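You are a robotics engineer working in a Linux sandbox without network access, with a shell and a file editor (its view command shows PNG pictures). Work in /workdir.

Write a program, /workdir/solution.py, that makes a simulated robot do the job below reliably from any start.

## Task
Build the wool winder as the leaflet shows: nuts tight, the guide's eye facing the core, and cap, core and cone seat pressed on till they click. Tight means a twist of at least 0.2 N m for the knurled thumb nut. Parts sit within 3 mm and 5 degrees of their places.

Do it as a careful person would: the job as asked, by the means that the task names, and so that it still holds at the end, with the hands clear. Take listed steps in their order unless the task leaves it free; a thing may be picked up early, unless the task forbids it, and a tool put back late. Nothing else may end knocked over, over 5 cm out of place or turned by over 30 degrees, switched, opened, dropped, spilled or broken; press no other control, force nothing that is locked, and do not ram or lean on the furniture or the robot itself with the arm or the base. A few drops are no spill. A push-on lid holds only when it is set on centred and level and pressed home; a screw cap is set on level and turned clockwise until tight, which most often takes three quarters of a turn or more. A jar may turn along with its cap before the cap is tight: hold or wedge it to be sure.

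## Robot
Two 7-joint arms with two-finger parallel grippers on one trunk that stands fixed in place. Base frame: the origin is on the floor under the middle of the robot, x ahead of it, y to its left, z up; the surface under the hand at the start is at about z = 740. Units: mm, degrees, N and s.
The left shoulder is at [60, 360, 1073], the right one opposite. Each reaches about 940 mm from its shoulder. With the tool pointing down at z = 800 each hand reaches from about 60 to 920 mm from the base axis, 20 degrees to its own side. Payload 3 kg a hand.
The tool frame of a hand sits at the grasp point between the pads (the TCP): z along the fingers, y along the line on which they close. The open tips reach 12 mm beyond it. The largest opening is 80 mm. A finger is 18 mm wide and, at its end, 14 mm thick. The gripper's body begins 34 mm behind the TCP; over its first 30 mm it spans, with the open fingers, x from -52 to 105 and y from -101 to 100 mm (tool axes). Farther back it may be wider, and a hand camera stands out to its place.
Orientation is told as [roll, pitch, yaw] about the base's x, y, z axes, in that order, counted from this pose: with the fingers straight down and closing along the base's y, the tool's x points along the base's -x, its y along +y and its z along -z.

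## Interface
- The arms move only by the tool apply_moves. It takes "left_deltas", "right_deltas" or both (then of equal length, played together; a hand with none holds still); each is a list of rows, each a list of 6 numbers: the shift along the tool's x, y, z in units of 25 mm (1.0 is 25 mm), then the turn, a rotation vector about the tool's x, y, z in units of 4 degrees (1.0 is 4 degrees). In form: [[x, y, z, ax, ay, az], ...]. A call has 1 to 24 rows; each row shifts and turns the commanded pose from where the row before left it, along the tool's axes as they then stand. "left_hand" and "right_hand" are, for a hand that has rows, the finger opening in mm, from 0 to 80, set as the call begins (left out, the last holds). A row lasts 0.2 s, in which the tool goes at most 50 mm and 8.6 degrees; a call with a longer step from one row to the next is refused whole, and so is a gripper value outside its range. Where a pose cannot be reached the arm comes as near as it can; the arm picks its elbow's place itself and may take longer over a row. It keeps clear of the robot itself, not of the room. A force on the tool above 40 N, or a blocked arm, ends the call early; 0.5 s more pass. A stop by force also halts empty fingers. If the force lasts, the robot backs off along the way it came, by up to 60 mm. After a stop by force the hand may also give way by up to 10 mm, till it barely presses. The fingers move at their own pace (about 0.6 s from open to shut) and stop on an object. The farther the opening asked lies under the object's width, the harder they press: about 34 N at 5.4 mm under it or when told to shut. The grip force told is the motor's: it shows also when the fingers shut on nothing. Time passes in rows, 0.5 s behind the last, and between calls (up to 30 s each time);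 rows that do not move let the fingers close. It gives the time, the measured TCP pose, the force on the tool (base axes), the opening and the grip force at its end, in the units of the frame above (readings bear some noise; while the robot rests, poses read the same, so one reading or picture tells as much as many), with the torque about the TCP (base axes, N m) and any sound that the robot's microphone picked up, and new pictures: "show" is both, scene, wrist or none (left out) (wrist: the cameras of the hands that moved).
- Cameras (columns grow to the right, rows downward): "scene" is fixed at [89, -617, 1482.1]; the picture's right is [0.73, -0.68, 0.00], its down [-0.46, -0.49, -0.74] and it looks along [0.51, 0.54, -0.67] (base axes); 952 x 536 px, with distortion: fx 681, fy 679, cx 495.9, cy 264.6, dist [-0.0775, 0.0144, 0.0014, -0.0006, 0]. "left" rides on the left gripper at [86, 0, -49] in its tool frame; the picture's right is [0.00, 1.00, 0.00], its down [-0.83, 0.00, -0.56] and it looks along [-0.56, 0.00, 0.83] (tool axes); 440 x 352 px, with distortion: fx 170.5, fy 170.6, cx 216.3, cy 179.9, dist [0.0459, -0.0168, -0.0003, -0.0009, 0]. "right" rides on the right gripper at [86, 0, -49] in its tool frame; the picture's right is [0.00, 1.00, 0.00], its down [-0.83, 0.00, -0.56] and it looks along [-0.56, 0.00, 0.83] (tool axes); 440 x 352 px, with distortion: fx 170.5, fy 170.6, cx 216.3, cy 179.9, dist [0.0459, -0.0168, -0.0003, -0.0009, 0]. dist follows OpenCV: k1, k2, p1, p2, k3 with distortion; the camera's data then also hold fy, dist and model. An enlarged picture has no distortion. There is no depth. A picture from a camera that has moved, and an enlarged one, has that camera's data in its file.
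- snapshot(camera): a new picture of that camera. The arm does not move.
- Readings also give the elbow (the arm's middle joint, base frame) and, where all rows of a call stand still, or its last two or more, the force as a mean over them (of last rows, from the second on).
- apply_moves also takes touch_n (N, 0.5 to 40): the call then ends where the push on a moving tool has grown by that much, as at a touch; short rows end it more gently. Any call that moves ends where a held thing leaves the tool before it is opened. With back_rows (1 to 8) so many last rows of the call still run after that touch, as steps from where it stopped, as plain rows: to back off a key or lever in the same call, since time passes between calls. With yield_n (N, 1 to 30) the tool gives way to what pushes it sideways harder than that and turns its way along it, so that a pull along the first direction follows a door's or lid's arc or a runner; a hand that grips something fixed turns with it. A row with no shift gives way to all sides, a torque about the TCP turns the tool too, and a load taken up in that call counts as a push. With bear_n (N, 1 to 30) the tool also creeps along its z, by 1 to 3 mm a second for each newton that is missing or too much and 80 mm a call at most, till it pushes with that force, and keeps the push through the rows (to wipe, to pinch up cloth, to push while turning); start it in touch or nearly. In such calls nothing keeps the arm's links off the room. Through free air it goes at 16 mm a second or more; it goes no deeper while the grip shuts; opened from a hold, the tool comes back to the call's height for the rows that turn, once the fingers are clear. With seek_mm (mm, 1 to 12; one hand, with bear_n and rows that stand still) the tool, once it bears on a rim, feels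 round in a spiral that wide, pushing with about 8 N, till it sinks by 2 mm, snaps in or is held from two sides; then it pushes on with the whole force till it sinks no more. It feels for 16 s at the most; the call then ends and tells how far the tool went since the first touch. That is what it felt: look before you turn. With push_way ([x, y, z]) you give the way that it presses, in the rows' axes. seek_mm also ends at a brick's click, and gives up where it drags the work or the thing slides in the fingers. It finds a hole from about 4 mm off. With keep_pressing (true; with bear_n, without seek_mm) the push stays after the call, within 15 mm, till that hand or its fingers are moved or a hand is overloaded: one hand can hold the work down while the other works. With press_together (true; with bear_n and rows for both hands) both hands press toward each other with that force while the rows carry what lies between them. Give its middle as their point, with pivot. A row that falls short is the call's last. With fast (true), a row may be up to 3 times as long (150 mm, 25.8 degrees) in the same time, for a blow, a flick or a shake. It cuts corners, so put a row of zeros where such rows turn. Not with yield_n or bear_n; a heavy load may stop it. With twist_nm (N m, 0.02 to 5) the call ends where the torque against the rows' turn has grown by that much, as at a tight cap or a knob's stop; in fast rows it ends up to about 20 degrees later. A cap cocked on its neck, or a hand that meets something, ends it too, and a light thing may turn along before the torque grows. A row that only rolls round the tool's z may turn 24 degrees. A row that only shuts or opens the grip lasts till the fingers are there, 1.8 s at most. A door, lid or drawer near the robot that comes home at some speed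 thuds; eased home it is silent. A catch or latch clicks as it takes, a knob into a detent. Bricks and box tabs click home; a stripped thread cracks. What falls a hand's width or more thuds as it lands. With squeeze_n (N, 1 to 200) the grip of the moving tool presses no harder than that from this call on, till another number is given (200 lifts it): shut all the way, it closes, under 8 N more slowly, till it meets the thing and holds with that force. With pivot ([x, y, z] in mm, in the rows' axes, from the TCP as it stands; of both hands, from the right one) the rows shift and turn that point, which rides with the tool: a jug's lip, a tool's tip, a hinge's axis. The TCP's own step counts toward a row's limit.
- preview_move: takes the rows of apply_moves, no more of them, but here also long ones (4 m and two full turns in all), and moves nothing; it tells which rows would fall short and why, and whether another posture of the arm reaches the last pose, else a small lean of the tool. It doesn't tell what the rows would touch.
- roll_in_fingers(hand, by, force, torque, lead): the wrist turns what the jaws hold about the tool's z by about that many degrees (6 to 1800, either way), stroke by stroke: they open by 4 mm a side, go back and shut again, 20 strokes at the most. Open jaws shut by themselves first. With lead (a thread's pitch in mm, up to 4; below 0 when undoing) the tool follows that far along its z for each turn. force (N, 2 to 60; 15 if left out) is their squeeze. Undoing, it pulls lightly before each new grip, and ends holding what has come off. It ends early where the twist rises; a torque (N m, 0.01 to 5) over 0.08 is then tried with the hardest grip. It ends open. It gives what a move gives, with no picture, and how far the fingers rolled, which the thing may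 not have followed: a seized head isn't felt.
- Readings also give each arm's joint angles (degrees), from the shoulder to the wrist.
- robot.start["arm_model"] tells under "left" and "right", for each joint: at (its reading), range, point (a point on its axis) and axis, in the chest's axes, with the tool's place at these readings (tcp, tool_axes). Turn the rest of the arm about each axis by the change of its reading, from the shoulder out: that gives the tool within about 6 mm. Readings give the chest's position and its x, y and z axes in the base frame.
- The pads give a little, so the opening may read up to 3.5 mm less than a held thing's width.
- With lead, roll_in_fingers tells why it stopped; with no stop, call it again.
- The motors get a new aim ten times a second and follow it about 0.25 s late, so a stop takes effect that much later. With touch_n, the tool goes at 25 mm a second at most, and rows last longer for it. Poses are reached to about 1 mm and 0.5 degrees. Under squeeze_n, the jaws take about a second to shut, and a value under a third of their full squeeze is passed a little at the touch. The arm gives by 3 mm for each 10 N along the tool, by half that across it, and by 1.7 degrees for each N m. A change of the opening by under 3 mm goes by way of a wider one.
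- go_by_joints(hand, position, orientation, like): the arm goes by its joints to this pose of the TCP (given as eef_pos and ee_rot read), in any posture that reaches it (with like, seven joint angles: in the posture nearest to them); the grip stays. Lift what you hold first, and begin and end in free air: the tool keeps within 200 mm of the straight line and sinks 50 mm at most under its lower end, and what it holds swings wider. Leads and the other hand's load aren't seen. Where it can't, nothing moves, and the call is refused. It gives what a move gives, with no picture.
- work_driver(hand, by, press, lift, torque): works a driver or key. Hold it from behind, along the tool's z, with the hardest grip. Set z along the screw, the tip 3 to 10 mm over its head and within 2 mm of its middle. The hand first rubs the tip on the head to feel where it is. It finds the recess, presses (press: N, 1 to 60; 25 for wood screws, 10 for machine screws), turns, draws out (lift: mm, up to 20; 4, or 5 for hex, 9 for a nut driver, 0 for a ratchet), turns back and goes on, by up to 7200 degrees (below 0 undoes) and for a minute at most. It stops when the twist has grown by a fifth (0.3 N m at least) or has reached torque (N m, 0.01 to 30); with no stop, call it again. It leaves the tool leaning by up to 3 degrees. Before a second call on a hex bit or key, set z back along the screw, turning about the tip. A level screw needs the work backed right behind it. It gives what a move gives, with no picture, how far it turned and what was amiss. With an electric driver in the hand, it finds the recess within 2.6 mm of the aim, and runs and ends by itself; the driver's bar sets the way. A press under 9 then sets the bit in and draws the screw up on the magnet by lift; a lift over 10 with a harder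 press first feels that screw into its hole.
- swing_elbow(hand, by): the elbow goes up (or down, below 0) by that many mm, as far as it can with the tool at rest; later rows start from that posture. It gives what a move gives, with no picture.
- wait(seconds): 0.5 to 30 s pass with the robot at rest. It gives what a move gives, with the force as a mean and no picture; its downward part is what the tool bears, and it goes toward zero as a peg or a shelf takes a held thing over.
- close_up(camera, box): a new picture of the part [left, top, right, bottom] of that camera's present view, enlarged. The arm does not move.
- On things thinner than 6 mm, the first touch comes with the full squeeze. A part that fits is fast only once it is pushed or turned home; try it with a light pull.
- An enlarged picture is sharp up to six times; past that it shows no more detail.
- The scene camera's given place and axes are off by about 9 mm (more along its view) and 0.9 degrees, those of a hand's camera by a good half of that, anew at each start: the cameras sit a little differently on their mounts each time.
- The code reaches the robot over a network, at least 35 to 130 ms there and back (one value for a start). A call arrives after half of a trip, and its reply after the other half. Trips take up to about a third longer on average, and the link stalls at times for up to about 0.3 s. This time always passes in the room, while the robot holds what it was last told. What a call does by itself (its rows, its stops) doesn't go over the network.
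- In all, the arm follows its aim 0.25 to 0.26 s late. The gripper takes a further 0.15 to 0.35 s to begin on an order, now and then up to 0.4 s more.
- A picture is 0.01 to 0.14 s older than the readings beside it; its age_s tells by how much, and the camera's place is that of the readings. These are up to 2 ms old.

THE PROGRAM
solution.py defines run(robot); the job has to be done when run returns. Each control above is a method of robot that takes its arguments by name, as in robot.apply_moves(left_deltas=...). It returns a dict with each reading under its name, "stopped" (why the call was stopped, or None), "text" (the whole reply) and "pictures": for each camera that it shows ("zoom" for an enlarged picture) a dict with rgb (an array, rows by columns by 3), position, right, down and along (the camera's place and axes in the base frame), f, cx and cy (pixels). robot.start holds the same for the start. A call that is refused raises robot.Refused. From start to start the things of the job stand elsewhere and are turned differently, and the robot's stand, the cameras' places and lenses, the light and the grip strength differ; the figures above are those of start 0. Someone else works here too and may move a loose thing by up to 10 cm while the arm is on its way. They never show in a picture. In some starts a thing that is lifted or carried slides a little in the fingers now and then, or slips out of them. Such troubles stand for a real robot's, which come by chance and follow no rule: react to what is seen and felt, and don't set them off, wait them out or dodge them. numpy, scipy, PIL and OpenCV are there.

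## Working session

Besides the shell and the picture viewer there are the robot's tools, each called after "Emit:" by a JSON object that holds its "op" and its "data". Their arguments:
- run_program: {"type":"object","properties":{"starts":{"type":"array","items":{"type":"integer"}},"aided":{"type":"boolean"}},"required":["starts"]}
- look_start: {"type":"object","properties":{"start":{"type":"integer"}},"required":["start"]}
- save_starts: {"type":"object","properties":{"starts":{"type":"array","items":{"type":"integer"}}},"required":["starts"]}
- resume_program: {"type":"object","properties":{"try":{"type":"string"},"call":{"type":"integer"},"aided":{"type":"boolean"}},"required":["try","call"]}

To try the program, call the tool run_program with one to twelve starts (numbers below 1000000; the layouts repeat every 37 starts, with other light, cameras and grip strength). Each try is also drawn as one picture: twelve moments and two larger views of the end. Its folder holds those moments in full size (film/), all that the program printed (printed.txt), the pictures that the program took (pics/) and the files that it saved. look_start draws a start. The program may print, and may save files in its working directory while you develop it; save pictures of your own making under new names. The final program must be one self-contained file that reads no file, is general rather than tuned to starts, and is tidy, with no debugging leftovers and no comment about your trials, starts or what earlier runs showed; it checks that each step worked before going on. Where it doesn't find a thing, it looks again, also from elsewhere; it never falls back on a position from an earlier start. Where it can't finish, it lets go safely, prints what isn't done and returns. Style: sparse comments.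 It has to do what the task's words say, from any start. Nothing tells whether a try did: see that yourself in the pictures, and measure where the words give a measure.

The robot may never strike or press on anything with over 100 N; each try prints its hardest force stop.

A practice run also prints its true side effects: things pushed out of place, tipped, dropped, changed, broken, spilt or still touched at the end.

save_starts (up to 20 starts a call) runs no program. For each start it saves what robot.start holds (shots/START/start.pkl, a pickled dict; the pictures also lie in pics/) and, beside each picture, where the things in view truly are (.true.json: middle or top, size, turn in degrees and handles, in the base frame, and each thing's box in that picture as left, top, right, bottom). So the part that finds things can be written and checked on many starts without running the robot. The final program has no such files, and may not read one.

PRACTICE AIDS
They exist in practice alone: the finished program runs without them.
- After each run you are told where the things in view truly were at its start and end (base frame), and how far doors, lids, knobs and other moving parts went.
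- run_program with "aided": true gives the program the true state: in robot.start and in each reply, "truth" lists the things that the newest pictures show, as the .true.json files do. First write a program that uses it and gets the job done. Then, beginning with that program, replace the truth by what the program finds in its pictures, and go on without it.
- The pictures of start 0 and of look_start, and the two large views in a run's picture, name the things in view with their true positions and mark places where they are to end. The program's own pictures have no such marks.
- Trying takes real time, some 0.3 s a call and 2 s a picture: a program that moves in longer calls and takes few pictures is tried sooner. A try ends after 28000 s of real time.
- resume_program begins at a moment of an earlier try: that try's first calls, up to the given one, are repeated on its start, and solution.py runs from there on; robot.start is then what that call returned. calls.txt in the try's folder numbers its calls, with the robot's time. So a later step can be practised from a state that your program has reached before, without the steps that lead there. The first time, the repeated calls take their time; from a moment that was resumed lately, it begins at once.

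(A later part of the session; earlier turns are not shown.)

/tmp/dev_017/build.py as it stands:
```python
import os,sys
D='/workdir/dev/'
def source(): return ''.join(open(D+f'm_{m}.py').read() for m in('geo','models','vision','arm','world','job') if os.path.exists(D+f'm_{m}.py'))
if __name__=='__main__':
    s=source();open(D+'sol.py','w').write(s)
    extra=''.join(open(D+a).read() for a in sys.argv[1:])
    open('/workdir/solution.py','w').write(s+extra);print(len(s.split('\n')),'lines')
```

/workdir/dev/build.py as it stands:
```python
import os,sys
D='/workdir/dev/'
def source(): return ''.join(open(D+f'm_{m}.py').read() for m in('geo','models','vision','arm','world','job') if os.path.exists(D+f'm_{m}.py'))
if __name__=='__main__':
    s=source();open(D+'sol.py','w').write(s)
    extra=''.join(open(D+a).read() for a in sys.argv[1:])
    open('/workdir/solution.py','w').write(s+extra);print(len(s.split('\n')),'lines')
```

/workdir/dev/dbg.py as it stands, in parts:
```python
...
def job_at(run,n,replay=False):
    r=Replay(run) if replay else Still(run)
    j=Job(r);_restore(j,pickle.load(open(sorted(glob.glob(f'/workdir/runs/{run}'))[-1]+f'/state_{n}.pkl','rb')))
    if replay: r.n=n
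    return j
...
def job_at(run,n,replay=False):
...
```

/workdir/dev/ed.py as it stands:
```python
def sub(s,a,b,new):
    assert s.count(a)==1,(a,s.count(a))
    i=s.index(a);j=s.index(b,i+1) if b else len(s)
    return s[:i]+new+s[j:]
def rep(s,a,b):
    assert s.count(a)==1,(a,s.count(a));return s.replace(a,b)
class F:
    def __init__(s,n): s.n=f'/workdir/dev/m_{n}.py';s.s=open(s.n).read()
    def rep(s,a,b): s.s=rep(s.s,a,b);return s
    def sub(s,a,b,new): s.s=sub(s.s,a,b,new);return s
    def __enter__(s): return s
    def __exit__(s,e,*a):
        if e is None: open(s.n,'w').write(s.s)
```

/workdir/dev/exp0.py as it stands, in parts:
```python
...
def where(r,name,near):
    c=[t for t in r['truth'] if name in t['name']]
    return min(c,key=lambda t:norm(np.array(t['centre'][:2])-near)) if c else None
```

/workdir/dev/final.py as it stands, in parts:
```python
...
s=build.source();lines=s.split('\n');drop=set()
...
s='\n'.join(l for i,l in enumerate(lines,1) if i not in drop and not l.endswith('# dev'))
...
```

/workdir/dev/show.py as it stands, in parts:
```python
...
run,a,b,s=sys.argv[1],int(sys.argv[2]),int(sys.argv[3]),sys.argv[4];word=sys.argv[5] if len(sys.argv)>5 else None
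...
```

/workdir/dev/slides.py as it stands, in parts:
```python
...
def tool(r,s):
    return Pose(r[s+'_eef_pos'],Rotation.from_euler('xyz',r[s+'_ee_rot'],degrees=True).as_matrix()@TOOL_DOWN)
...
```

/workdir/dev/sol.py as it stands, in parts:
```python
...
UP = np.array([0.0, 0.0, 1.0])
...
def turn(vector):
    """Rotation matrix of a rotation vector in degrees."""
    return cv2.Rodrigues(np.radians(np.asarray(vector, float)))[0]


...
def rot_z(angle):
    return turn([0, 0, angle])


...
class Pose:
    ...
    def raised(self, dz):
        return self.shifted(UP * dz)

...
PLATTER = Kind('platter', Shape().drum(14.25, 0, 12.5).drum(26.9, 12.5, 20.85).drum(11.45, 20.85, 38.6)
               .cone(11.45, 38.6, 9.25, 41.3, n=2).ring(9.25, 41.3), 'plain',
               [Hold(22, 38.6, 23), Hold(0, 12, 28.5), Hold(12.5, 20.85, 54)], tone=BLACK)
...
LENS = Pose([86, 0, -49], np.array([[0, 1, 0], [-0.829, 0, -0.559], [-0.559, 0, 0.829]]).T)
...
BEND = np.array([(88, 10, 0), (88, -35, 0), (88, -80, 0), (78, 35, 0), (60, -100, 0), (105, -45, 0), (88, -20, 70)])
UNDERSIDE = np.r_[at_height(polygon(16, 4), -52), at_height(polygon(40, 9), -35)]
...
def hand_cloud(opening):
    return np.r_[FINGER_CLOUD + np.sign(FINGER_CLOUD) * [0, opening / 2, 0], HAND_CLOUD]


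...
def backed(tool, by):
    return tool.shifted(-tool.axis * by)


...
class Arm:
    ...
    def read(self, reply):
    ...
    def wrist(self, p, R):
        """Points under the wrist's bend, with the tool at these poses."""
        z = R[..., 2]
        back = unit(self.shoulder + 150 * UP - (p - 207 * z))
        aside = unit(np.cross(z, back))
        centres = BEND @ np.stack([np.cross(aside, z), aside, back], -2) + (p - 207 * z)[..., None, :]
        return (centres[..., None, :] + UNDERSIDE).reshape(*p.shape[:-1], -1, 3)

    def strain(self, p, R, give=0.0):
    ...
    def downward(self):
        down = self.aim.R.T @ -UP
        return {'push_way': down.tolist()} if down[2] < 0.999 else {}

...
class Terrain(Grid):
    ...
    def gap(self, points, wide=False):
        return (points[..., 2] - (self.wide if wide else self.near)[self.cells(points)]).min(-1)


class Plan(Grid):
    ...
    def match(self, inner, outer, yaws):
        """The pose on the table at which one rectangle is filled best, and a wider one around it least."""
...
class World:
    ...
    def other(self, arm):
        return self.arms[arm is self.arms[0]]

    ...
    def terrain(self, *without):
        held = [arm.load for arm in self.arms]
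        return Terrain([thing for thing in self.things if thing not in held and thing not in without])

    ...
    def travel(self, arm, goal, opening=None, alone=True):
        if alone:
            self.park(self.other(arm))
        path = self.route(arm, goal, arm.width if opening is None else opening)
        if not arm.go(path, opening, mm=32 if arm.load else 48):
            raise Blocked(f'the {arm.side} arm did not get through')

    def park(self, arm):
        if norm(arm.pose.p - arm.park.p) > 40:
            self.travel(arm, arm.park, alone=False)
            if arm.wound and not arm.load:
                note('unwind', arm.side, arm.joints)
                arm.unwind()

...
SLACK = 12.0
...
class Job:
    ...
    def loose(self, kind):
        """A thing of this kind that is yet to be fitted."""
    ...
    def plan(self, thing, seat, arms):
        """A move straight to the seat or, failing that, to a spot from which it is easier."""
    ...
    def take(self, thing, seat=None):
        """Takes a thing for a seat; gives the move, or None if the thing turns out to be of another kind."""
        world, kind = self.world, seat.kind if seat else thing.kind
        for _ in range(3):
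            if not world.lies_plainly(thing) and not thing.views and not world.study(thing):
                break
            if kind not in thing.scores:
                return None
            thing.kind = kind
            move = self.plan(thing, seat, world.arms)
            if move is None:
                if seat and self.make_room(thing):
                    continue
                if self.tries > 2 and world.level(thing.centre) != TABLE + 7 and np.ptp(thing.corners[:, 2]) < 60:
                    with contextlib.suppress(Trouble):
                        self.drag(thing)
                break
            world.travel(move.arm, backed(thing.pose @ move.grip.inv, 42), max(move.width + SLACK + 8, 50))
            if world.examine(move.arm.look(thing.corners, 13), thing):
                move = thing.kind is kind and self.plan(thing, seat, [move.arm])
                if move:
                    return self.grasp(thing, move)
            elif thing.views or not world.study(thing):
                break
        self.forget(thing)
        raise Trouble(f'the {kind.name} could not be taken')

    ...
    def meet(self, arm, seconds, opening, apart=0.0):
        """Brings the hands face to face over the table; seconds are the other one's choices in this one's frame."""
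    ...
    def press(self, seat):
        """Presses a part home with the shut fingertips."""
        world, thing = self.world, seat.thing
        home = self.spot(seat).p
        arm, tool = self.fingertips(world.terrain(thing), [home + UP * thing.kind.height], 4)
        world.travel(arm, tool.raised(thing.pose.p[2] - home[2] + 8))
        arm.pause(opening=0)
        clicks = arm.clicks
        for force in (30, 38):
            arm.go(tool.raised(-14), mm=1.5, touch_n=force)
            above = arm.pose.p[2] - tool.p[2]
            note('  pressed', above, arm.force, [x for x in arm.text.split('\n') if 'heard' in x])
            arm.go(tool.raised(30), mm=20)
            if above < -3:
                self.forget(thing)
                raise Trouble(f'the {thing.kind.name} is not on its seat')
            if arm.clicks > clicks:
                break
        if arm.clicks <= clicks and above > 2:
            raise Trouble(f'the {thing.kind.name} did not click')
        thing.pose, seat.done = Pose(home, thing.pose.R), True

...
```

```bash
cd /workdir/dev; export OMP_NUM_THREADS=1 OPENBLAS_NUM_THREADS=1; python show.py 030_start60 317 319 left | cut -c1-120; python - <<'E'
from ed import F
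with F('arm') as f:
    f.rep("""        \"\"\"Points under the wrist's bend, with the tool at these poses.\"\"\"
""","""        \"\"\"Points under the wrist's bend, with the tool at these poses; near the level it may flip downward.\"\"\"
""")
    f.rep("""        centres = BEND @ np.stack([np.cross(aside, z), aside, back], -2) + (p - 207 * z)[..., None, :]
        return (centres[..., None, :] + UNDERSIDE).reshape(*p.shape[:-1], -1, 3)
""","""        bend = BEND @ np.stack([np.cross(aside, z), aside, back], -2)
        flipped = np.where(z[..., None, 2:] > -0.45, -120 * UP, bend[..., :1, :])
        centres = np.concatenate([bend, flipped], -2) + (p - 207 * z)[..., None, :]
        return (centres[..., None, :] + UNDERSIDE).reshape(*p.shape[:-1], -1, 3)
""")
with F('job') as f:
    f.rep("world.travel(arm, tool.raised(thing.pose.p[2] - home[2] + 8))","world.travel(arm, tool.raised(thing.pose.p[2] - home[2] + 8), 0)")
    f.rep("""            world.travel(move.arm, backed(thing.pose @ move.grip.inv, 42), max(move.width + SLACK + 8, 50))
""","""            tool, wide = backed(thing.pose @ move.grip.inv, 42), np.clip(move.width + SLACK + 8, 50, 80)
            roomy = world.terrain(thing).gap(tool(hand_cloud(wide))) > 1
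            world.travel(move.arm, tool, wide if roomy else move.width + SLACK)
""")
E
python build.py hook.py; python final.py | tail -5; cat > tmeet.py <<'E'
from dbg import *
import re
for run in sys.argv[1:]:
    N=open(f'/workdir/runs/{run}/notes.txt').read().split('\n')
    n=int(re.match(r'\[(\d+)',[l for l in N if '== fit platter' in l][0]).group(1))
    j=job_at(run,n);w=j.world;seat=next(s for s in j.seats if not s.done);t=j.loose(PLATTER)
    m=j.plan(t,seat,w.arms);a=m.arm;w.park(w.other(a));a.aim=a.pose=t.pose@m.grip.inv;a.load,a.grip,a.held_width,a.width=t,m.grip,22,22
    turns = [a.grip.R @ rot_z(x) @ turn([0, 16, 0]) for x in range(0, 360, 90)]
    print(run,[l for l in N if 'meeting' in l][0][:60]);t0=time.time()
    j.meet(a, [Pose(a.grip.p - R @ (170 * LENS.axis + LENS.p), R) for R in turns], 80)
E
python tmeet.py 030_start25 030_start60 030_start148 030_start149 030_start150 030_start153 030_start155 | cut -c1-150
```

```text
317 {'right': 15} [ 427.2  480.4 1029.7] [-0.1, -0.1, 0.1] w 79.5 q [  0 -26 -18 151 -10  55 -10] [] []
318 {'left': 13} [620.3  51.2 854.6] [0.4, 0.0, 0.1] w 79.4 q [ 25  32   3 106  -3  41  31] [] ['stopped in row 13 (left
319 {'left': 4} [621.3  51.4 899.6] [0.2, 0.0, 0.1] w 79.5 q [ 25  27   3 106  -2  46  30] [] []
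2437 lines
unused def press 2259
unused def screw 2295
unused var spent 867
2405 lines
030_start25 [309 524s] meeting [ 430.   -100.    867.98] [-0.1   0.99 -0
meeting [430.     0.   904.43] [-0.02  0.99 -0.14] [ 0.14 -0.13 -0.98] [429.87 126.95 903.41] [-0.02 -0.99 -0.14] [-0.12  0.14 -0.98] 1
030_start60 [288 496s] meeting [430.     0.   859.76] [-0.11  0.99 -0.08
meeting [ 430.   -100.    904.27] [-0.01  0.99 -0.14] [-0.83  0.07  0.55] [429.93  26.95 903.25] [-0.01 -0.99 -0.14] [-0.07  0.14 -0.99] 0
030_start148 [288 482s] meeting [430.     0.   822.91] [-0.03  0.95 -0.32
meeting [ 430.   -100.    863.52] [-0.01  0.94 -0.33] [-0.21  0.32  0.92] [424.8   27.68 884.81] [-0.01 -0.94 -0.33] [-0.34  0.31 -0.89] 0
030_start149 [280 493s] meeting [430.     0.   854.39] [-0.11  0.99 -0.09
meeting [ 500.   -100.    904.21] [ 0.    0.99 -0.14] [-1.  0. -0.] [500.    26.95 903.19] [ 0.   -0.99 -0.14] [ 0.    0.14 -0.99] 0
030_start150 [280 486s] meeting [500.   100.   859.76] [-0.11  0.99 -0.08
meeting [ 500.  -100.   904.4] [ 0.02  0.99 -0.14] [-0.4  -0.12 -0.91] [500.12  26.95 903.39] [ 0.02 -0.99 -0.14] [ 0.12  0.14 -0.98] 1
030_start153 [297 526s] meeting [500.  100.  871.3] [-0.05  0.99 -0.13] [
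meeting [ 430.  -100.   904.6] [-0.02  0.99 -0.14] [-0.81 -0.1  -0.57] [429.83  26.95 903.6 ] [-0.02 -0.99 -0.14] [-0.17  0.14 -0.98] 0
030_start155 [280 491s] meeting [430.   100.   798.34] [-0.16  0.6  -0.79
meeting [ 500.  -100.   904.6] [ 0.02  0.99 -0.14] [-0.81  0.1   0.57] [500.17  26.95 903.6 ] [ 0.02 -0.99 -0.14] [ 0.17  0.14 -0.98] 1
```

```bash
cd /workdir/dev && ls; wc -l ../solution.py m_*.py; tail -5 ../solution.py; ls ../runs | tail -30
```

```text
__pycache__
ba.py
bak025
bak026
bak027
bak029
build.py
c1.py
c2.py
c3.py
casts.py
cv51.py
d83.py
dbg.py
depths.py
drops.py
e1.py
e2.py
e3.py
e4.py
e5.py
ed.py
exp0.py
exp1.py
exp2.py
exp3.py
exp4.py
exp5.py
exp6.py
exp7.py
far.py
final.py
final_sol.py
fit_base.py
fit_parts.py
fk.py
g1.py
g2.py
g3.py
g4.py
geo.py
geo_old.py
guides.pkl
heard.py
heard2.py
heard3.py
hexcases.pkl
hook.py
joint.pkl
joint.py
joint2.pkl
leant.py
lib0.py
lo.py
lo2.py
loads_022_start10.pkl
loads_022_start13.pkl
loads_022_start15.pkl
loads_022_start16.pkl
loads_022_start17.pkl
loads_022_start18.pkl
loads_022_start19.pkl
loads_022_start38.pkl
loads_022_start6.pkl
loads_022_start7.pkl
m_arm.py
m_geo.py
m_job.py
m_models.py
m_vision.py
m_world.py
mkguide.py
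mkstudy.py
mont.py
old22
old23
ov.py
pics.py
prep.py
rep.py
resume.py
screws.py
show.py
slides.py
sol.py
srch.py
st_old.txt
stops.py
studies.pkl
t.py
t1.py
t2.py
t3.py
t4.py
t5.py
t6.py
t7.py
t8.py
t_survey.py
tbal.py
tcap.py
tcomb.py
tdrop.py
tg2.py
tgear.py
tguide.py
thex.py
thex2.py
tmeet.py
tplan.py
tr.sh
tstudy.py
tumble.py
vs.py
wristlog.py
  2502 ../solution.py
   239 m_arm.py
   241 m_geo.py
   791 m_job.py
   202 m_models.py
   287 m_vision.py
   676 m_world.py
  4938 total
        _run(ROBOT)
    except Exception:
        if type(robot).__name__ == 'Replay': raise
        note(_tb.format_exc()); print(_tb.format_exc()[-600:])
    print('cpu %.0f s, clock %.0f s' % (_time.process_time() - t, ROBOT.clock))
028_start119
028_start121
028_start123
028_start125
028_start126
028_start128
029_start152
029_start154
029_start157
029_start159
029_start161
029_start20
029_start21
029_start22
029_start23
029_start24
029_start25
029_start26
030_start148
030_start149
030_start150
030_start151
030_start153
030_start155
030_start156
030_start25
030_start57
030_start60
030_start62
030_start63
```

Emit:
{"op": "run_program", "data": {"starts": [151,62,60,387,427,410,429,396,432,467,394,430]}}

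```text
start 151: the program ran to its end; ended at 1270 s after 716 calls; force stops 2, the hardest at 40 N; side effects: none; picture: runs/034_start151/film.png
truly, at the start (base frame, mm): large white gear middle [744.0, 240.0, 762.0], turned 151.0 degrees; yellow gear middle [546.0, 447.0, 751.0], turned -30.0 degrees; small orange gear middle [603.0, 521.0, 762.0], turned 108.0 degrees; black spacer middle [680.0, 405.0, 752.0], turned -13.0 degrees; black spacer middle [608.0, 474.0, 752.0], turned -73.0 degrees; gear cover middle [767.0, 439.0, 757.0], turned -92.0 degrees; red crank middle [613.0, -21.0, 773.0], turned -144.0 degrees; black platter middle [469.0, -110.0, 760.0], turned 140.0 degrees; yarn guide middle [761.0, -176.0, 807.0], turned -2.0 degrees; white tension disc middle [545.0, -100.0, 744.0], turned 67.0 degrees; white tension disc middle [419.0, -6.0, 744.0], turned 141.0 degrees; tension spring middle [721.0, 15.0, 749.0], turned 134.0 degrees; black axle cap middle [617.0, -83.0, 748.0], turned 5.0 degrees; teal core middle [450.0, 65.0, 781.0], turned -66.0 degrees; knurled thumb nut middle [414.0, 279.0, 748.0], turned 30.0 degrees; knurled thumb nut middle [626.0, 419.0, 748.0], turned -29.0 degrees
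truly, at the end (base frame, mm): large white gear middle [622.0, 250.0, 776.0], turned 146.0 degrees; yellow gear middle [622.0, 190.0, 765.0], turned -45.0 degrees; small orange gear middle [622.0, 154.0, 776.0], turned 48.0 degrees; black spacer middle [622.0, 305.0, 764.0], turned -27.0 degrees; black spacer middle [622.0, 100.0, 764.0], turned -97.0 degrees; gear cover middle [623.0, 202.0, 780.0], turned -90.0 degrees; red crank middle [623.0, 271.0, 815.0], turned -94.0 degrees; black platter middle [622.0, 153.0, 806.0], turned 109.0 degrees; yarn guide middle [552.0, 153.0, 811.0], turned 90.0 degrees; white tension disc middle [557.0, 65.0, 777.0], turned 82.0 degrees; white tension disc middle [557.0, 65.0, 768.0], turned 155.0 degrees; tension spring middle [557.0, 65.0, 791.0], turned 134.0 degrees; black axle cap middle [622.0, 250.0, 819.0], turned 21.0 degrees; teal core middle [622.0, 153.0, 848.0], turned -51.0 degrees; knurled thumb nut middle [622.0, 100.0, 791.0], turned -8.0 degrees; knurled thumb nut middle [557.0, 65.0, 808.0], turned -85.0 degrees
cpu 57 s, clock 1270 s

start 62: the program ran to its end; ended at 1006 s after 602 calls; force stops 0; side effects: none; picture: runs/034_start62/film.png
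truly, at the start (base frame, mm): large white gear middle [487.0, 334.0, 762.0], turned -5.0 degrees; yellow gear middle [402.0, 530.0, 751.0], turned -36.0 degrees; small orange gear middle [458.0, 439.0, 762.0], turned -11.0 degrees; black spacer middle [745.0, 133.0, 752.0], turned -12.0 degrees; black spacer middle [495.0, 111.0, 752.0], turned -16.0 degrees; gear cover middle [717.0, 405.0, 757.0], turned -91.0 degrees; red crank middle [617.0, -334.0, 764.0], turned 24.0 degrees; black platter middle [398.0, 6.0, 760.0], turned -77.0 degrees; yarn guide middle [757.0, -300.0, 807.0], turned 0.0 degrees; white tension disc middle [882.0, -201.0, 744.0], turned -5.0 degrees; white tension disc middle [770.0, -51.0, 744.0], turned -169.0 degrees; tension spring middle [846.0, -282.0, 749.0], turned 66.0 degrees; black axle cap middle [603.0, -173.0, 748.0], turned 33.0 degrees; teal core middle [511.0, -180.0, 781.0], turned -80.0 degrees; knurled thumb nut middle [483.0, -9.0, 748.0], turned -72.0 degrees; knurled thumb nut middle [708.0, -15.0, 748.0], turned 31.0 degrees
truly, at the end (base frame, mm): large white gear middle [622.0, 150.0, 776.0], turned -16.0 degrees; yellow gear middle [622.0, 90.0, 765.0], turned -86.0 degrees; small orange gear middle [622.0, 54.0, 776.0], turned -28.0 degrees; black spacer middle [622.0, 0.0, 764.0], turned -27.0 degrees; black spacer middle [622.0, 205.0, 764.0], turned 29.0 degrees; gear cover middle [621.0, 102.0, 780.0], turned -90.0 degrees; red crank middle [637.0, 164.0, 815.0], turned -137.0 degrees; black platter middle [622.0, 53.0, 806.0], turned -88.0 degrees; yarn guide middle [552.0, 54.0, 811.0], turned 90.0 degrees; white tension disc middle [557.0, -34.0, 777.0], turned -42.0 degrees; white tension disc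 middle [557.0, -35.0, 768.0], turned -126.0 degrees; tension spring middle [558.0, -34.0, 791.0], turned 94.0 degrees; black axle cap middle [622.0, 150.0, 819.0], turned 80.0 degrees; teal core middle [622.0, 53.0, 848.0], turned -64.0 degrees; knurled thumb nut middle [622.0, 205.0, 791.0], turned -68.0 degrees; knurled thumb nut middle [557.0, -35.0, 808.0], turned -12.0 degrees
cpu 32 s, clock 1006 s

start 60: the program ran to its end; ended at 957 s after 559 calls; force stops 0; side effects: none; picture: runs/034_start60/film.png
truly, at the start (base frame, mm): large white gear middle [519.0, 405.0, 762.0], turned -105.0 degrees; yellow gear middle [442.0, 238.0, 751.0], turned 2.0 degrees; small orange gear middle [832.0, 299.0, 762.0], turned -91.0 degrees; black spacer middle [466.0, 148.0, 752.0], turned 167.0 degrees; black spacer middle [469.0, -96.0, 752.0], turned -151.0 degrees; gear cover middle [691.0, 306.0, 757.0], turned -56.0 degrees; red crank middle [512.0, -465.0, 764.0], turned -92.0 degrees; black platter middle [411.0, -282.0, 760.0], turned -152.0 degrees; yarn guide middle [756.0, -344.0, 807.0], turned -1.0 degrees; white tension disc middle [530.0, -268.0, 744.0], turned 110.0 degrees; white tension disc middle [721.0, -118.0, 744.0], turned -152.0 degrees; tension spring middle [618.0, -332.0, 749.0], turned 35.0 degrees; black axle cap middle [753.0, -518.0, 748.0], turned 145.0 degrees; teal core middle [467.0, -379.0, 781.0], turned 42.0 degrees; knurled thumb nut middle [410.0, 16.0, 748.0], turned 53.0 degrees; knurled thumb nut middle [737.0, 127.0, 748.0], turned -45.0 degrees
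truly, at the end (base frame, mm): large white gear middle [622.0, 51.0, 776.0], turned -134.0 degrees; yellow gear middle [622.0, -10.0, 765.0], turned -14.0 degrees; small orange gear middle [622.0, -46.0, 776.0], turned -136.0 degrees; black spacer middle [622.0, -100.0, 764.0], turned 151.0 degrees; black spacer middle [622.0, 105.0, 764.0], turned -140.0 degrees; gear cover middle [623.0, 3.0, 780.0], turned -90.0 degrees; red crank middle [616.0, 70.0, 815.0], turned -74.0 degrees; black platter middle [622.0, -46.0, 806.0], turned -136.0 degrees; yarn guide middle [552.0, -46.0, 811.0], turned 90.0 degrees; white tension disc middle [557.0, -134.0, 777.0], turned 124.0 degrees; white tension disc middle [557.0, -135.0, 768.0], turned -151.0 degrees; tension spring middle [556.0, -135.0, 791.0], turned 51.0 degrees; black axle cap middle [622.0, 51.0, 820.0], turned -170.0 degrees; teal core middle [622.0, -46.0, 848.0], turned 72.0 degrees; knurled thumb nut middle [622.0, 105.0, 791.0], turned -15.0 degrees; knurled thumb nut middle [622.0, -100.0, 791.0], turned -91.0 degrees
cpu 23 s, clock 957 s

start 387: the program ran to its end; ended at 899 s after 535 calls; force stops 0; side effects: none; picture: runs/034_start387/film.png
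truly, at the start (base frame, mm): large white gear middle [463.0, 7.0, 762.0], turned 89.0 degrees; yellow gear middle [438.0, 207.0, 751.0], turned -113.0 degrees; small orange gear middle [627.0, 207.0, 762.0], turned -27.0 degrees; black spacer middle [764.0, 89.0, 752.0], turned 18.0 degrees; black spacer middle [566.0, 391.0, 752.0], turned 95.0 degrees; gear cover middle [716.0, 277.0, 757.0], turned -76.0 degrees; red crank middle [832.0, -345.0, 764.0], turned 33.0 degrees; black platter middle [521.0, -282.0, 760.0], turned 16.0 degrees; yarn guide middle [689.0, -392.0, 807.0], turned -18.0 degrees; white tension disc middle [552.0, -400.0, 744.0], turned 171.0 degrees; white tension disc middle [406.0, -228.0, 744.0], turned 0.0 degrees; tension spring middle [708.0, -76.0, 749.0], turned 161.0 degrees; black axle cap middle [710.0, 7.0, 748.0], turned -80.0 degrees; teal core middle [726.0, -149.0, 781.0], turned -153.0 degrees; knurled thumb nut middle [713.0, 56.0, 748.0], turned 129.0 degrees; knurled thumb nut middle [483.0, -151.0, 748.0], turned 142.0 degrees
truly, at the end (base frame, mm): large white gear middle [622.0, 51.0, 776.0], turned 93.0 degrees; yellow gear middle [622.0, -10.0, 765.0], turned -130.0 degrees; small orange gear middle [622.0, -46.0, 776.0], turned -60.0 degrees; black spacer middle [622.0, 105.0, 764.0], turned -27.0 degrees; black spacer middle [622.0, -100.0, 764.0], turned 51.0 degrees; gear cover middle [622.0, 2.0, 780.0], turned -90.0 degrees; red crank middle [603.0, 59.0, 815.0], turned -23.0 degrees; black platter middle [622.0, -46.0, 806.0], turned 0.0 degrees; yarn guide middle [552.0, -46.0, 811.0], turned 90.0 degrees; white tension disc middle [557.0, -135.0, 777.0], turned -161.0 degrees; white tension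 disc middle [557.0, -135.0, 768.0], turned 0.0 degrees; tension spring middle [557.0, -135.0, 791.0], turned 161.0 degrees; black axle cap middle [622.0, 51.0, 819.0], turned -80.0 degrees; teal core middle [622.0, -46.0, 848.0], turned -138.0 degrees; knurled thumb nut middle [622.0, 105.0, 791.0], turned 102.0 degrees; knurled thumb nut middle [622.0, -100.0, 791.0], turned 130.0 degrees
cpu 21 s, clock 899 s

start 427: the program ran to its end; ended at 901 s after 538 calls; force stops 0; side effects: none; picture: runs/034_start427/film.png
truly, at the start (base frame, mm): large white gear middle [750.0, 57.0, 762.0], turned -130.0 degrees; yellow gear middle [564.0, 336.0, 751.0], turned 92.0 degrees; small orange gear middle [633.0, 382.0, 762.0], turned -111.0 degrees; black spacer middle [799.0, 434.0, 752.0], turned 151.0 degrees; black spacer middle [666.0, 222.0, 752.0], turned -109.0 degrees; gear cover middle [786.0, 275.0, 757.0], turned -89.0 degrees; red crank middle [807.0, -448.0, 764.0], turned 5.0 degrees; black platter middle [454.0, -442.0, 760.0], turned 162.0 degrees; yarn guide middle [668.0, -426.0, 807.0], turned -1.0 degrees; white tension disc middle [648.0, -222.0, 744.0], turned -88.0 degrees; white tension disc middle [450.0, -366.0, 744.0], turned 138.0 degrees; tension spring middle [850.0, -238.0, 749.0], turned 152.0 degrees; black axle cap middle [689.0, -137.0, 748.0], turned 59.0 degrees; teal core middle [452.0, -86.0, 781.0], turned -143.0 degrees; knurled thumb nut middle [769.0, -65.0, 748.0], turned -88.0 degrees; knurled thumb nut middle [771.0, -164.0, 748.0], turned 123.0 degrees
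truly, at the end (base frame, mm): large white gear middle [622.0, 100.0, 776.0], turned -135.0 degrees; yellow gear middle [622.0, 40.0, 765.0], turned 60.0 degrees; small orange gear middle [622.0, 4.0, 776.0], turned -135.0 degrees; black spacer middle [622.0, -50.0, 764.0], turned 111.0 degrees; black spacer middle [622.0, 155.0, 764.0], turned -125.0 degrees; gear cover middle [623.0, 52.0, 780.0], turned -90.0 degrees; red crank middle [617.0, 120.0, 815.0], turned -75.0 degrees; black platter middle [622.0, 4.0, 806.0], turned -135.0 degrees; yarn guide middle [552.0, 3.0, 811.0], turned 90.0 degrees; white tension disc middle [557.0, -85.0, 768.0], turned -73.0 degrees; white tension disc middle [556.0, -85.0, 777.0], turned 167.0 degrees; tension spring middle [556.0, -86.0, 791.0], turned 166.0 degrees; black axle cap middle [622.0, 100.0, 819.0], turned 120.0 degrees; teal core middle [622.0, 4.0, 848.0], turned -144.0 degrees; knurled thumb nut middle [622.0, 155.0, 791.0], turned -99.0 degrees; knurled thumb nut middle [622.0, -50.0, 791.0], turned 114.0 degrees
cpu 21 s, clock 901 s

start 410: the program ran to its end; ended at 877 s after 532 calls; force stops 0; side effects: none; picture: runs/034_start410/film.png
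truly, at the start (base frame, mm): large white gear middle [744.0, 240.0, 762.0], turned 151.0 degrees; yellow gear middle [546.0, 448.0, 751.0], turned -30.0 degrees; small orange gear middle [603.0, 521.0, 762.0], turned 108.0 degrees; black spacer middle [680.0, 405.0, 752.0], turned -13.0 degrees; black spacer middle [608.0, 474.0, 752.0], turned -73.0 degrees; gear cover middle [767.0, 440.0, 757.0], turned -92.0 degrees; red crank middle [613.0, -21.0, 773.0], turned -144.0 degrees; black platter middle [469.0, -110.0, 760.0], turned 140.0 degrees; yarn guide middle [761.0, -176.0, 807.0], turned -2.0 degrees; white tension disc middle [545.0, -99.0, 744.0], turned 67.0 degrees; white tension disc middle [419.0, -6.0, 744.0], turned 141.0 degrees; tension spring middle [721.0, 15.0, 749.0], turned 134.0 degrees; black axle cap middle [617.0, -83.0, 748.0], turned 5.0 degrees; teal core middle [450.0, 65.0, 781.0], turned -66.0 degrees; knurled thumb nut middle [413.0, 279.0, 748.0], turned 30.0 degrees; knurled thumb nut middle [626.0, 419.0, 748.0], turned -29.0 degrees
truly, at the end (base frame, mm): large white gear middle [622.0, 251.0, 776.0], turned 149.0 degrees; yellow gear middle [622.0, 190.0, 765.0], turned -52.0 degrees; small orange gear middle [622.0, 154.0, 776.0], turned 63.0 degrees; black spacer middle [622.0, 305.0, 764.0], turned -28.0 degrees; black spacer middle [622.0, 100.0, 764.0], turned -103.0 degrees; gear cover middle [621.0, 203.0, 780.0], turned -90.0 degrees; red crank middle [623.0, 271.0, 815.0], turned -92.0 degrees; black platter middle [622.0, 154.0, 806.0], turned 123.0 degrees; yarn guide middle [552.0, 154.0, 811.0], turned 90.0 degrees; white tension disc middle [557.0, 65.0, 777.0], turned 82.0 degrees; white tension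 disc middle [557.0, 65.0, 768.0], turned 155.0 degrees; tension spring middle [557.0, 66.0, 791.0], turned 134.0 degrees; black axle cap middle [622.0, 250.0, 820.0], turned 34.0 degrees; teal core middle [622.0, 154.0, 848.0], turned -51.0 degrees; knurled thumb nut middle [622.0, 100.0, 791.0], turned -15.0 degrees; knurled thumb nut middle [557.0, 65.0, 808.0], turned -82.0 degrees
cpu 23 s, clock 877 s

start 429: the program ran to its end; ended at 960 s after 548 calls; force stops 0; side effects: none; picture: runs/034_start429/film.png
truly, at the start (base frame, mm): large white gear middle [547.0, 364.0, 762.0], turned 180.0 degrees; yellow gear middle [720.0, 438.0, 751.0], turned -157.0 degrees; small orange gear middle [376.0, 182.0, 762.0], turned 167.0 degrees; black spacer middle [599.0, 277.0, 752.0], turned -149.0 degrees; black spacer middle [827.0, 216.0, 752.0], turned -29.0 degrees; gear cover middle [757.0, 250.0, 757.0], turned -90.0 degrees; red crank middle [508.0, -339.0, 764.0], turned -74.0 degrees; black platter middle [557.0, -485.0, 760.0], turned 57.0 degrees; yarn guide middle [757.0, -400.0, 807.0], turned 0.0 degrees; white tension disc middle [480.0, -104.0, 744.0], turned 6.0 degrees; white tension disc middle [825.0, -376.0, 744.0], turned 162.0 degrees; tension spring middle [737.0, -323.0, 757.0], turned -147.0 degrees; black axle cap middle [465.0, -18.0, 748.0], turned 178.0 degrees; teal core middle [682.0, -504.0, 781.0], turned 4.0 degrees; knurled thumb nut middle [705.0, -215.0, 748.0], turned 179.0 degrees; knurled thumb nut middle [410.0, 83.0, 748.0], turned 162.0 degrees
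truly, at the end (base frame, mm): large white gear middle [622.0, 51.0, 776.0], turned 150.0 degrees; yellow gear middle [622.0, -10.0, 765.0], turned 157.0 degrees; small orange gear middle [622.0, -46.0, 776.0], turned 151.0 degrees; black spacer middle [622.0, 105.0, 764.0], turned -164.0 degrees; black spacer middle [622.0, -99.0, 764.0], turned -61.0 degrees; gear cover middle [623.0, 3.0, 780.0], turned -90.0 degrees; red crank middle [622.0, 71.0, 815.0], turned -90.0 degrees; black platter middle [622.0, -46.0, 806.0], turned 91.0 degrees; yarn guide middle [552.0, -46.0, 811.0], turned 90.0 degrees; white tension disc middle [557.0, -135.0, 768.0], turned 4.0 degrees; white tension disc middle [557.0, -135.0, 777.0], turned -169.0 degrees; tension spring middle [557.0, -134.0, 791.0], turned -131.0 degrees; black axle cap middle [622.0, 51.0, 819.0], turned 178.0 degrees; teal core middle [622.0, -46.0, 848.0], turned 49.0 degrees; knurled thumb nut middle [622.0, -100.0, 791.0], turned 171.0 degrees; knurled thumb nut middle [557.0, -135.0, 808.0], turned 128.0 degrees
cpu 25 s, clock 960 s

start 396: the program ran to its end; ended at 950 s after 599 calls; force stops 0; side effects: none; picture: runs/034_start396/film.png
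truly, at the start (base frame, mm): large white gear middle [681.0, 488.0, 762.0], turned 78.0 degrees; yellow gear middle [526.0, 389.0, 751.0], turned -71.0 degrees; small orange gear middle [511.0, 133.0, 762.0], turned 126.0 degrees; black spacer middle [609.0, 285.0, 752.0], turned 55.0 degrees; black spacer middle [741.0, 278.0, 752.0], turned 134.0 degrees; gear cover middle [807.0, 350.0, 757.0], turned -90.0 degrees; red crank middle [743.0, -153.0, 764.0], turned -47.0 degrees; black platter middle [742.0, -20.0, 760.0], turned -157.0 degrees; yarn guide middle [730.0, -365.0, 807.0], turned 5.0 degrees; white tension disc middle [843.0, -342.0, 744.0], turned 63.0 degrees; white tension disc middle [543.0, -169.0, 744.0], turned 85.0 degrees; tension spring middle [830.0, -1.0, 749.0], turned -59.0 degrees; black axle cap middle [866.0, -213.0, 748.0], turned -61.0 degrees; teal core middle [488.0, 50.0, 781.0], turned -17.0 degrees; knurled thumb nut middle [721.0, 403.0, 748.0], turned -52.0 degrees; knurled thumb nut middle [745.0, 59.0, 748.0], turned -82.0 degrees
truly, at the end (base frame, mm): large white gear middle [672.0, 151.0, 776.0], turned 45.0 degrees; yellow gear middle [672.0, 90.0, 765.0], turned -105.0 degrees; small orange gear middle [672.0, 54.0, 776.0], turned 133.0 degrees; black spacer middle [673.0, 0.0, 764.0], turned 25.0 degrees; black spacer middle [672.0, 206.0, 764.0], turned 97.0 degrees; gear cover middle [671.0, 103.0, 780.0], turned -90.0 degrees; red crank middle [666.0, 170.0, 815.0], turned -72.0 degrees; black platter middle [672.0, 54.0, 806.0], turned -167.0 degrees; yarn guide middle [602.0, 54.0, 811.0], turned 90.0 degrees; white tension disc middle [608.0, -35.0, 777.0], turned 91.0 degrees; white tension disc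 middle [607.0, -35.0, 768.0], turned 104.0 degrees; tension spring middle [608.0, -35.0, 791.0], turned -60.0 degrees; black axle cap middle [672.0, 151.0, 819.0], turned -1.0 degrees; teal core middle [672.0, 54.0, 848.0], turned -5.0 degrees; knurled thumb nut middle [607.0, -35.0, 808.0], turned -120.0 degrees; knurled thumb nut middle [672.0, 205.0, 791.0], turned -92.0 degrees
cpu 27 s, clock 950 s

start 432: the program ran to its end; ended at 942 s after 574 calls; force stops 0; side effects: none; picture: runs/034_start432/film.png
truly, at the start (base frame, mm): large white gear middle [487.0, 334.0, 762.0], turned -5.0 degrees; yellow gear middle [402.0, 530.0, 751.0], turned -36.0 degrees; small orange gear middle [458.0, 439.0, 762.0], turned -11.0 degrees; black spacer middle [745.0, 133.0, 752.0], turned -12.0 degrees; black spacer middle [495.0, 111.0, 752.0], turned -16.0 degrees; gear cover middle [717.0, 405.0, 757.0], turned -91.0 degrees; red crank middle [617.0, -334.0, 764.0], turned 24.0 degrees; black platter middle [398.0, 6.0, 760.0], turned -77.0 degrees; yarn guide middle [757.0, -300.0, 807.0], turned 0.0 degrees; white tension disc middle [882.0, -201.0, 744.0], turned -5.0 degrees; white tension disc middle [770.0, -51.0, 744.0], turned -169.0 degrees; tension spring middle [846.0, -282.0, 749.0], turned 66.0 degrees; black axle cap middle [603.0, -173.0, 748.0], turned 33.0 degrees; teal core middle [511.0, -180.0, 781.0], turned -80.0 degrees; knurled thumb nut middle [483.0, -9.0, 748.0], turned -72.0 degrees; knurled thumb nut middle [708.0, -15.0, 748.0], turned 31.0 degrees
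truly, at the end (base frame, mm): large white gear middle [622.0, 150.0, 776.0], turned -15.0 degrees; yellow gear middle [622.0, 90.0, 765.0], turned -90.0 degrees; small orange gear middle [622.0, 54.0, 776.0], turned -47.0 degrees; black spacer middle [622.0, 0.0, 764.0], turned -24.0 degrees; black spacer middle [622.0, 205.0, 764.0], turned -32.0 degrees; gear cover middle [622.0, 102.0, 780.0], turned -90.0 degrees; red crank middle [617.0, 170.0, 815.0], turned -76.0 degrees; black platter middle [623.0, 54.0, 806.0], turned -47.0 degrees; yarn guide middle [552.0, 54.0, 811.0], turned 90.0 degrees; white tension disc middle [557.0, -35.0, 777.0], turned -1.0 degrees; white tension disc middle [557.0, -35.0, 768.0], turned -155.0 degrees; tension spring middle [557.0, -35.0, 791.0], turned 94.0 degrees; black axle cap middle [622.0, 150.0, 819.0], turned 48.0 degrees; teal core middle [623.0, 54.0, 848.0], turned -66.0 degrees; knurled thumb nut middle [622.0, 205.0, 791.0], turned -67.0 degrees; knurled thumb nut middle [622.0, 0.0, 791.0], turned 7.0 degrees
cpu 32 s, clock 942 s

start 467: the program ran to its end; ended at 859 s after 531 calls; force stops 0; side effects: none; picture: runs/034_start467/film.png
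truly, at the start (base frame, mm): large white gear middle [519.0, 405.0, 762.0], turned -105.0 degrees; yellow gear middle [442.0, 238.0, 751.0], turned 2.0 degrees; small orange gear middle [832.0, 299.0, 762.0], turned -91.0 degrees; black spacer middle [466.0, 148.0, 752.0], turned 167.0 degrees; black spacer middle [469.0, -96.0, 752.0], turned -151.0 degrees; gear cover middle [691.0, 306.0, 757.0], turned -56.0 degrees; red crank middle [512.0, -465.0, 764.0], turned -92.0 degrees; black platter middle [411.0, -282.0, 760.0], turned -152.0 degrees; yarn guide middle [756.0, -344.0, 807.0], turned -1.0 degrees; white tension disc middle [530.0, -268.0, 744.0], turned 110.0 degrees; white tension disc middle [721.0, -118.0, 744.0], turned -152.0 degrees; tension spring middle [618.0, -332.0, 749.0], turned 35.0 degrees; black axle cap middle [753.0, -518.0, 748.0], turned 145.0 degrees; teal core middle [467.0, -379.0, 781.0], turned 42.0 degrees; knurled thumb nut middle [410.0, 16.0, 748.0], turned 53.0 degrees; knurled thumb nut middle [737.0, 127.0, 748.0], turned -45.0 degrees
truly, at the end (base frame, mm): large white gear middle [622.0, 51.0, 776.0], turned -135.0 degrees; yellow gear middle [622.0, -10.0, 765.0], turned -14.0 degrees; small orange gear middle [622.0, -46.0, 776.0], turned -137.0 degrees; black spacer middle [622.0, -100.0, 764.0], turned 155.0 degrees; gear cover middle [621.0, 3.0, 780.0], turned -90.0 degrees; red crank middle [617.0, 70.0, 815.0], turned -75.0 degrees; black platter middle [622.0, -46.0, 806.0], turned -137.0 degrees; yarn guide middle [552.0, -46.0, 811.0], turned 90.0 degrees; white tension disc middle [557.0, -134.0, 777.0], turned 123.0 degrees; white tension disc middle [557.0, -135.0, 768.0], turned -151.0 degrees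; tension spring middle [558.0, -136.0, 791.0], turned 51.0 degrees; black axle cap middle [622.0, 51.0, 819.0], turned -171.0 degrees; teal core middle [622.0, -46.0, 848.0], turned 71.0 degrees; knurled thumb nut middle [622.0, 105.0, 791.0], turned 44.0 degrees; knurled thumb nut middle [622.0, -100.0, 791.0], turned -90.0 degrees; knurled thumb nut middle [557.0, -135.0, 808.0], turned 117.0 degrees
cpu 20 s, clock 859 s

start 394: the program ran to its end; ended at 895 s after 557 calls; force stops 0; side effects: none; picture: runs/034_start394/film.png
truly, at the start (base frame, mm): large white gear middle [460.0, 306.0, 762.0], turned -49.0 degrees; yellow gear middle [643.0, 403.0, 751.0], turned 0.0 degrees; small orange gear middle [579.0, 504.0, 762.0], turned -58.0 degrees; black spacer middle [618.0, 333.0, 752.0], turned -169.0 degrees; black spacer middle [564.0, 368.0, 752.0], turned 10.0 degrees; gear cover middle [760.0, 368.0, 757.0], turned -87.0 degrees; red crank middle [596.0, -178.0, 764.0], turned 179.0 degrees; black platter middle [444.0, 107.0, 760.0], turned -16.0 degrees; yarn guide middle [763.0, -262.0, 807.0], turned 2.0 degrees; white tension disc middle [731.0, -26.0, 744.0], turned -50.0 degrees; white tension disc middle [432.0, -28.0, 744.0], turned 173.0 degrees; tension spring middle [352.0, -19.0, 749.0], turned 53.0 degrees; black axle cap middle [717.0, 220.0, 748.0], turned 21.0 degrees; teal core middle [595.0, -419.0, 781.0], turned 41.0 degrees; knurled thumb nut middle [474.0, 196.0, 748.0], turned 79.0 degrees; knurled thumb nut middle [628.0, -122.0, 748.0], turned -47.0 degrees
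truly, at the end (base frame, mm): large white gear middle [622.0, 200.0, 776.0], turned -60.0 degrees; yellow gear middle [622.0, 140.0, 765.0], turned -23.0 degrees; small orange gear middle [622.0, 103.0, 776.0], turned -89.0 degrees; black spacer middle [622.0, 255.0, 764.0], turned 175.0 degrees; black spacer middle [622.0, 50.0, 764.0], turned -20.0 degrees; gear cover middle [622.0, 152.0, 780.0], turned -90.0 degrees; red crank middle [632.0, 218.0, 815.0], turned -118.0 degrees; black platter middle [622.0, 103.0, 806.0], turned -29.0 degrees; yarn guide middle [552.0, 104.0, 811.0], turned 90.0 degrees; white tension disc middle [557.0, 15.0, 768.0], turned -36.0 degrees; white tension disc middle [557.0, 15.0, 777.0], turned 172.0 degrees; black axle cap middle [622.0, 200.0, 819.0], turned -8.0 degrees; teal core middle [622.0, 103.0, 848.0], turned 85.0 degrees; knurled thumb nut middle [622.0, 50.0, 791.0], turned 57.0 degrees; knurled thumb nut middle [557.0, 15.0, 808.0], turned -55.0 degrees; knurled thumb nut middle [622.0, 255.0, 791.0], turned -169.0 degrees
cpu 25 s, clock 895 s

start 430: the program ran to its end; ended at 896 s after 552 calls; force stops 0; side effects: none; picture: runs/034_start430/film.png
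truly, at the start (base frame, mm): large white gear middle [519.0, 405.0, 762.0], turned -105.0 degrees; yellow gear middle [442.0, 238.0, 751.0], turned 2.0 degrees; small orange gear middle [832.0, 299.0, 762.0], turned -91.0 degrees; black spacer middle [466.0, 148.0, 752.0], turned 167.0 degrees; black spacer middle [469.0, -96.0, 752.0], turned -151.0 degrees; gear cover middle [691.0, 306.0, 757.0], turned -56.0 degrees; red crank middle [512.0, -465.0, 764.0], turned -92.0 degrees; black platter middle [411.0, -282.0, 760.0], turned -152.0 degrees; yarn guide middle [756.0, -344.0, 807.0], turned -1.0 degrees; white tension disc middle [530.0, -268.0, 744.0], turned 110.0 degrees; white tension disc middle [721.0, -118.0, 744.0], turned -152.0 degrees; tension spring middle [618.0, -332.0, 749.0], turned 35.0 degrees; black axle cap middle [753.0, -518.0, 748.0], turned 145.0 degrees; teal core middle [467.0, -379.0, 781.0], turned 42.0 degrees; knurled thumb nut middle [410.0, 16.0, 748.0], turned 53.0 degrees; knurled thumb nut middle [737.0, 127.0, 748.0], turned -45.0 degrees
truly, at the end (base frame, mm): large white gear middle [622.0, 50.0, 776.0], turned -135.0 degrees; yellow gear middle [622.0, -10.0, 765.0], turned -14.0 degrees; small orange gear middle [622.0, -46.0, 776.0], turned -136.0 degrees; black spacer middle [622.0, -99.0, 764.0], turned 153.0 degrees; black spacer middle [622.0, 106.0, 764.0], turned -125.0 degrees; gear cover middle [623.0, 2.0, 780.0], turned -90.0 degrees; red crank middle [617.0, 70.0, 815.0], turned -75.0 degrees; black platter middle [622.0, -46.0, 806.0], turned -135.0 degrees; yarn guide middle [552.0, -46.0, 811.0], turned 90.0 degrees; white tension disc middle [557.0, -135.0, 777.0], turned 123.0 degrees;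 white tension disc middle [557.0, -135.0, 768.0], turned -151.0 degrees; tension spring middle [556.0, -135.0, 791.0], turned 51.0 degrees; black axle cap middle [622.0, 51.0, 820.0], turned -171.0 degrees; teal core middle [622.0, -46.0, 848.0], turned 72.0 degrees; knurled thumb nut middle [622.0, -100.0, 791.0], turned -85.0 degrees; knurled thumb nut middle [557.0, -135.0, 808.0], turned 114.0 degrees
cpu 24 s, clock 896 s
```

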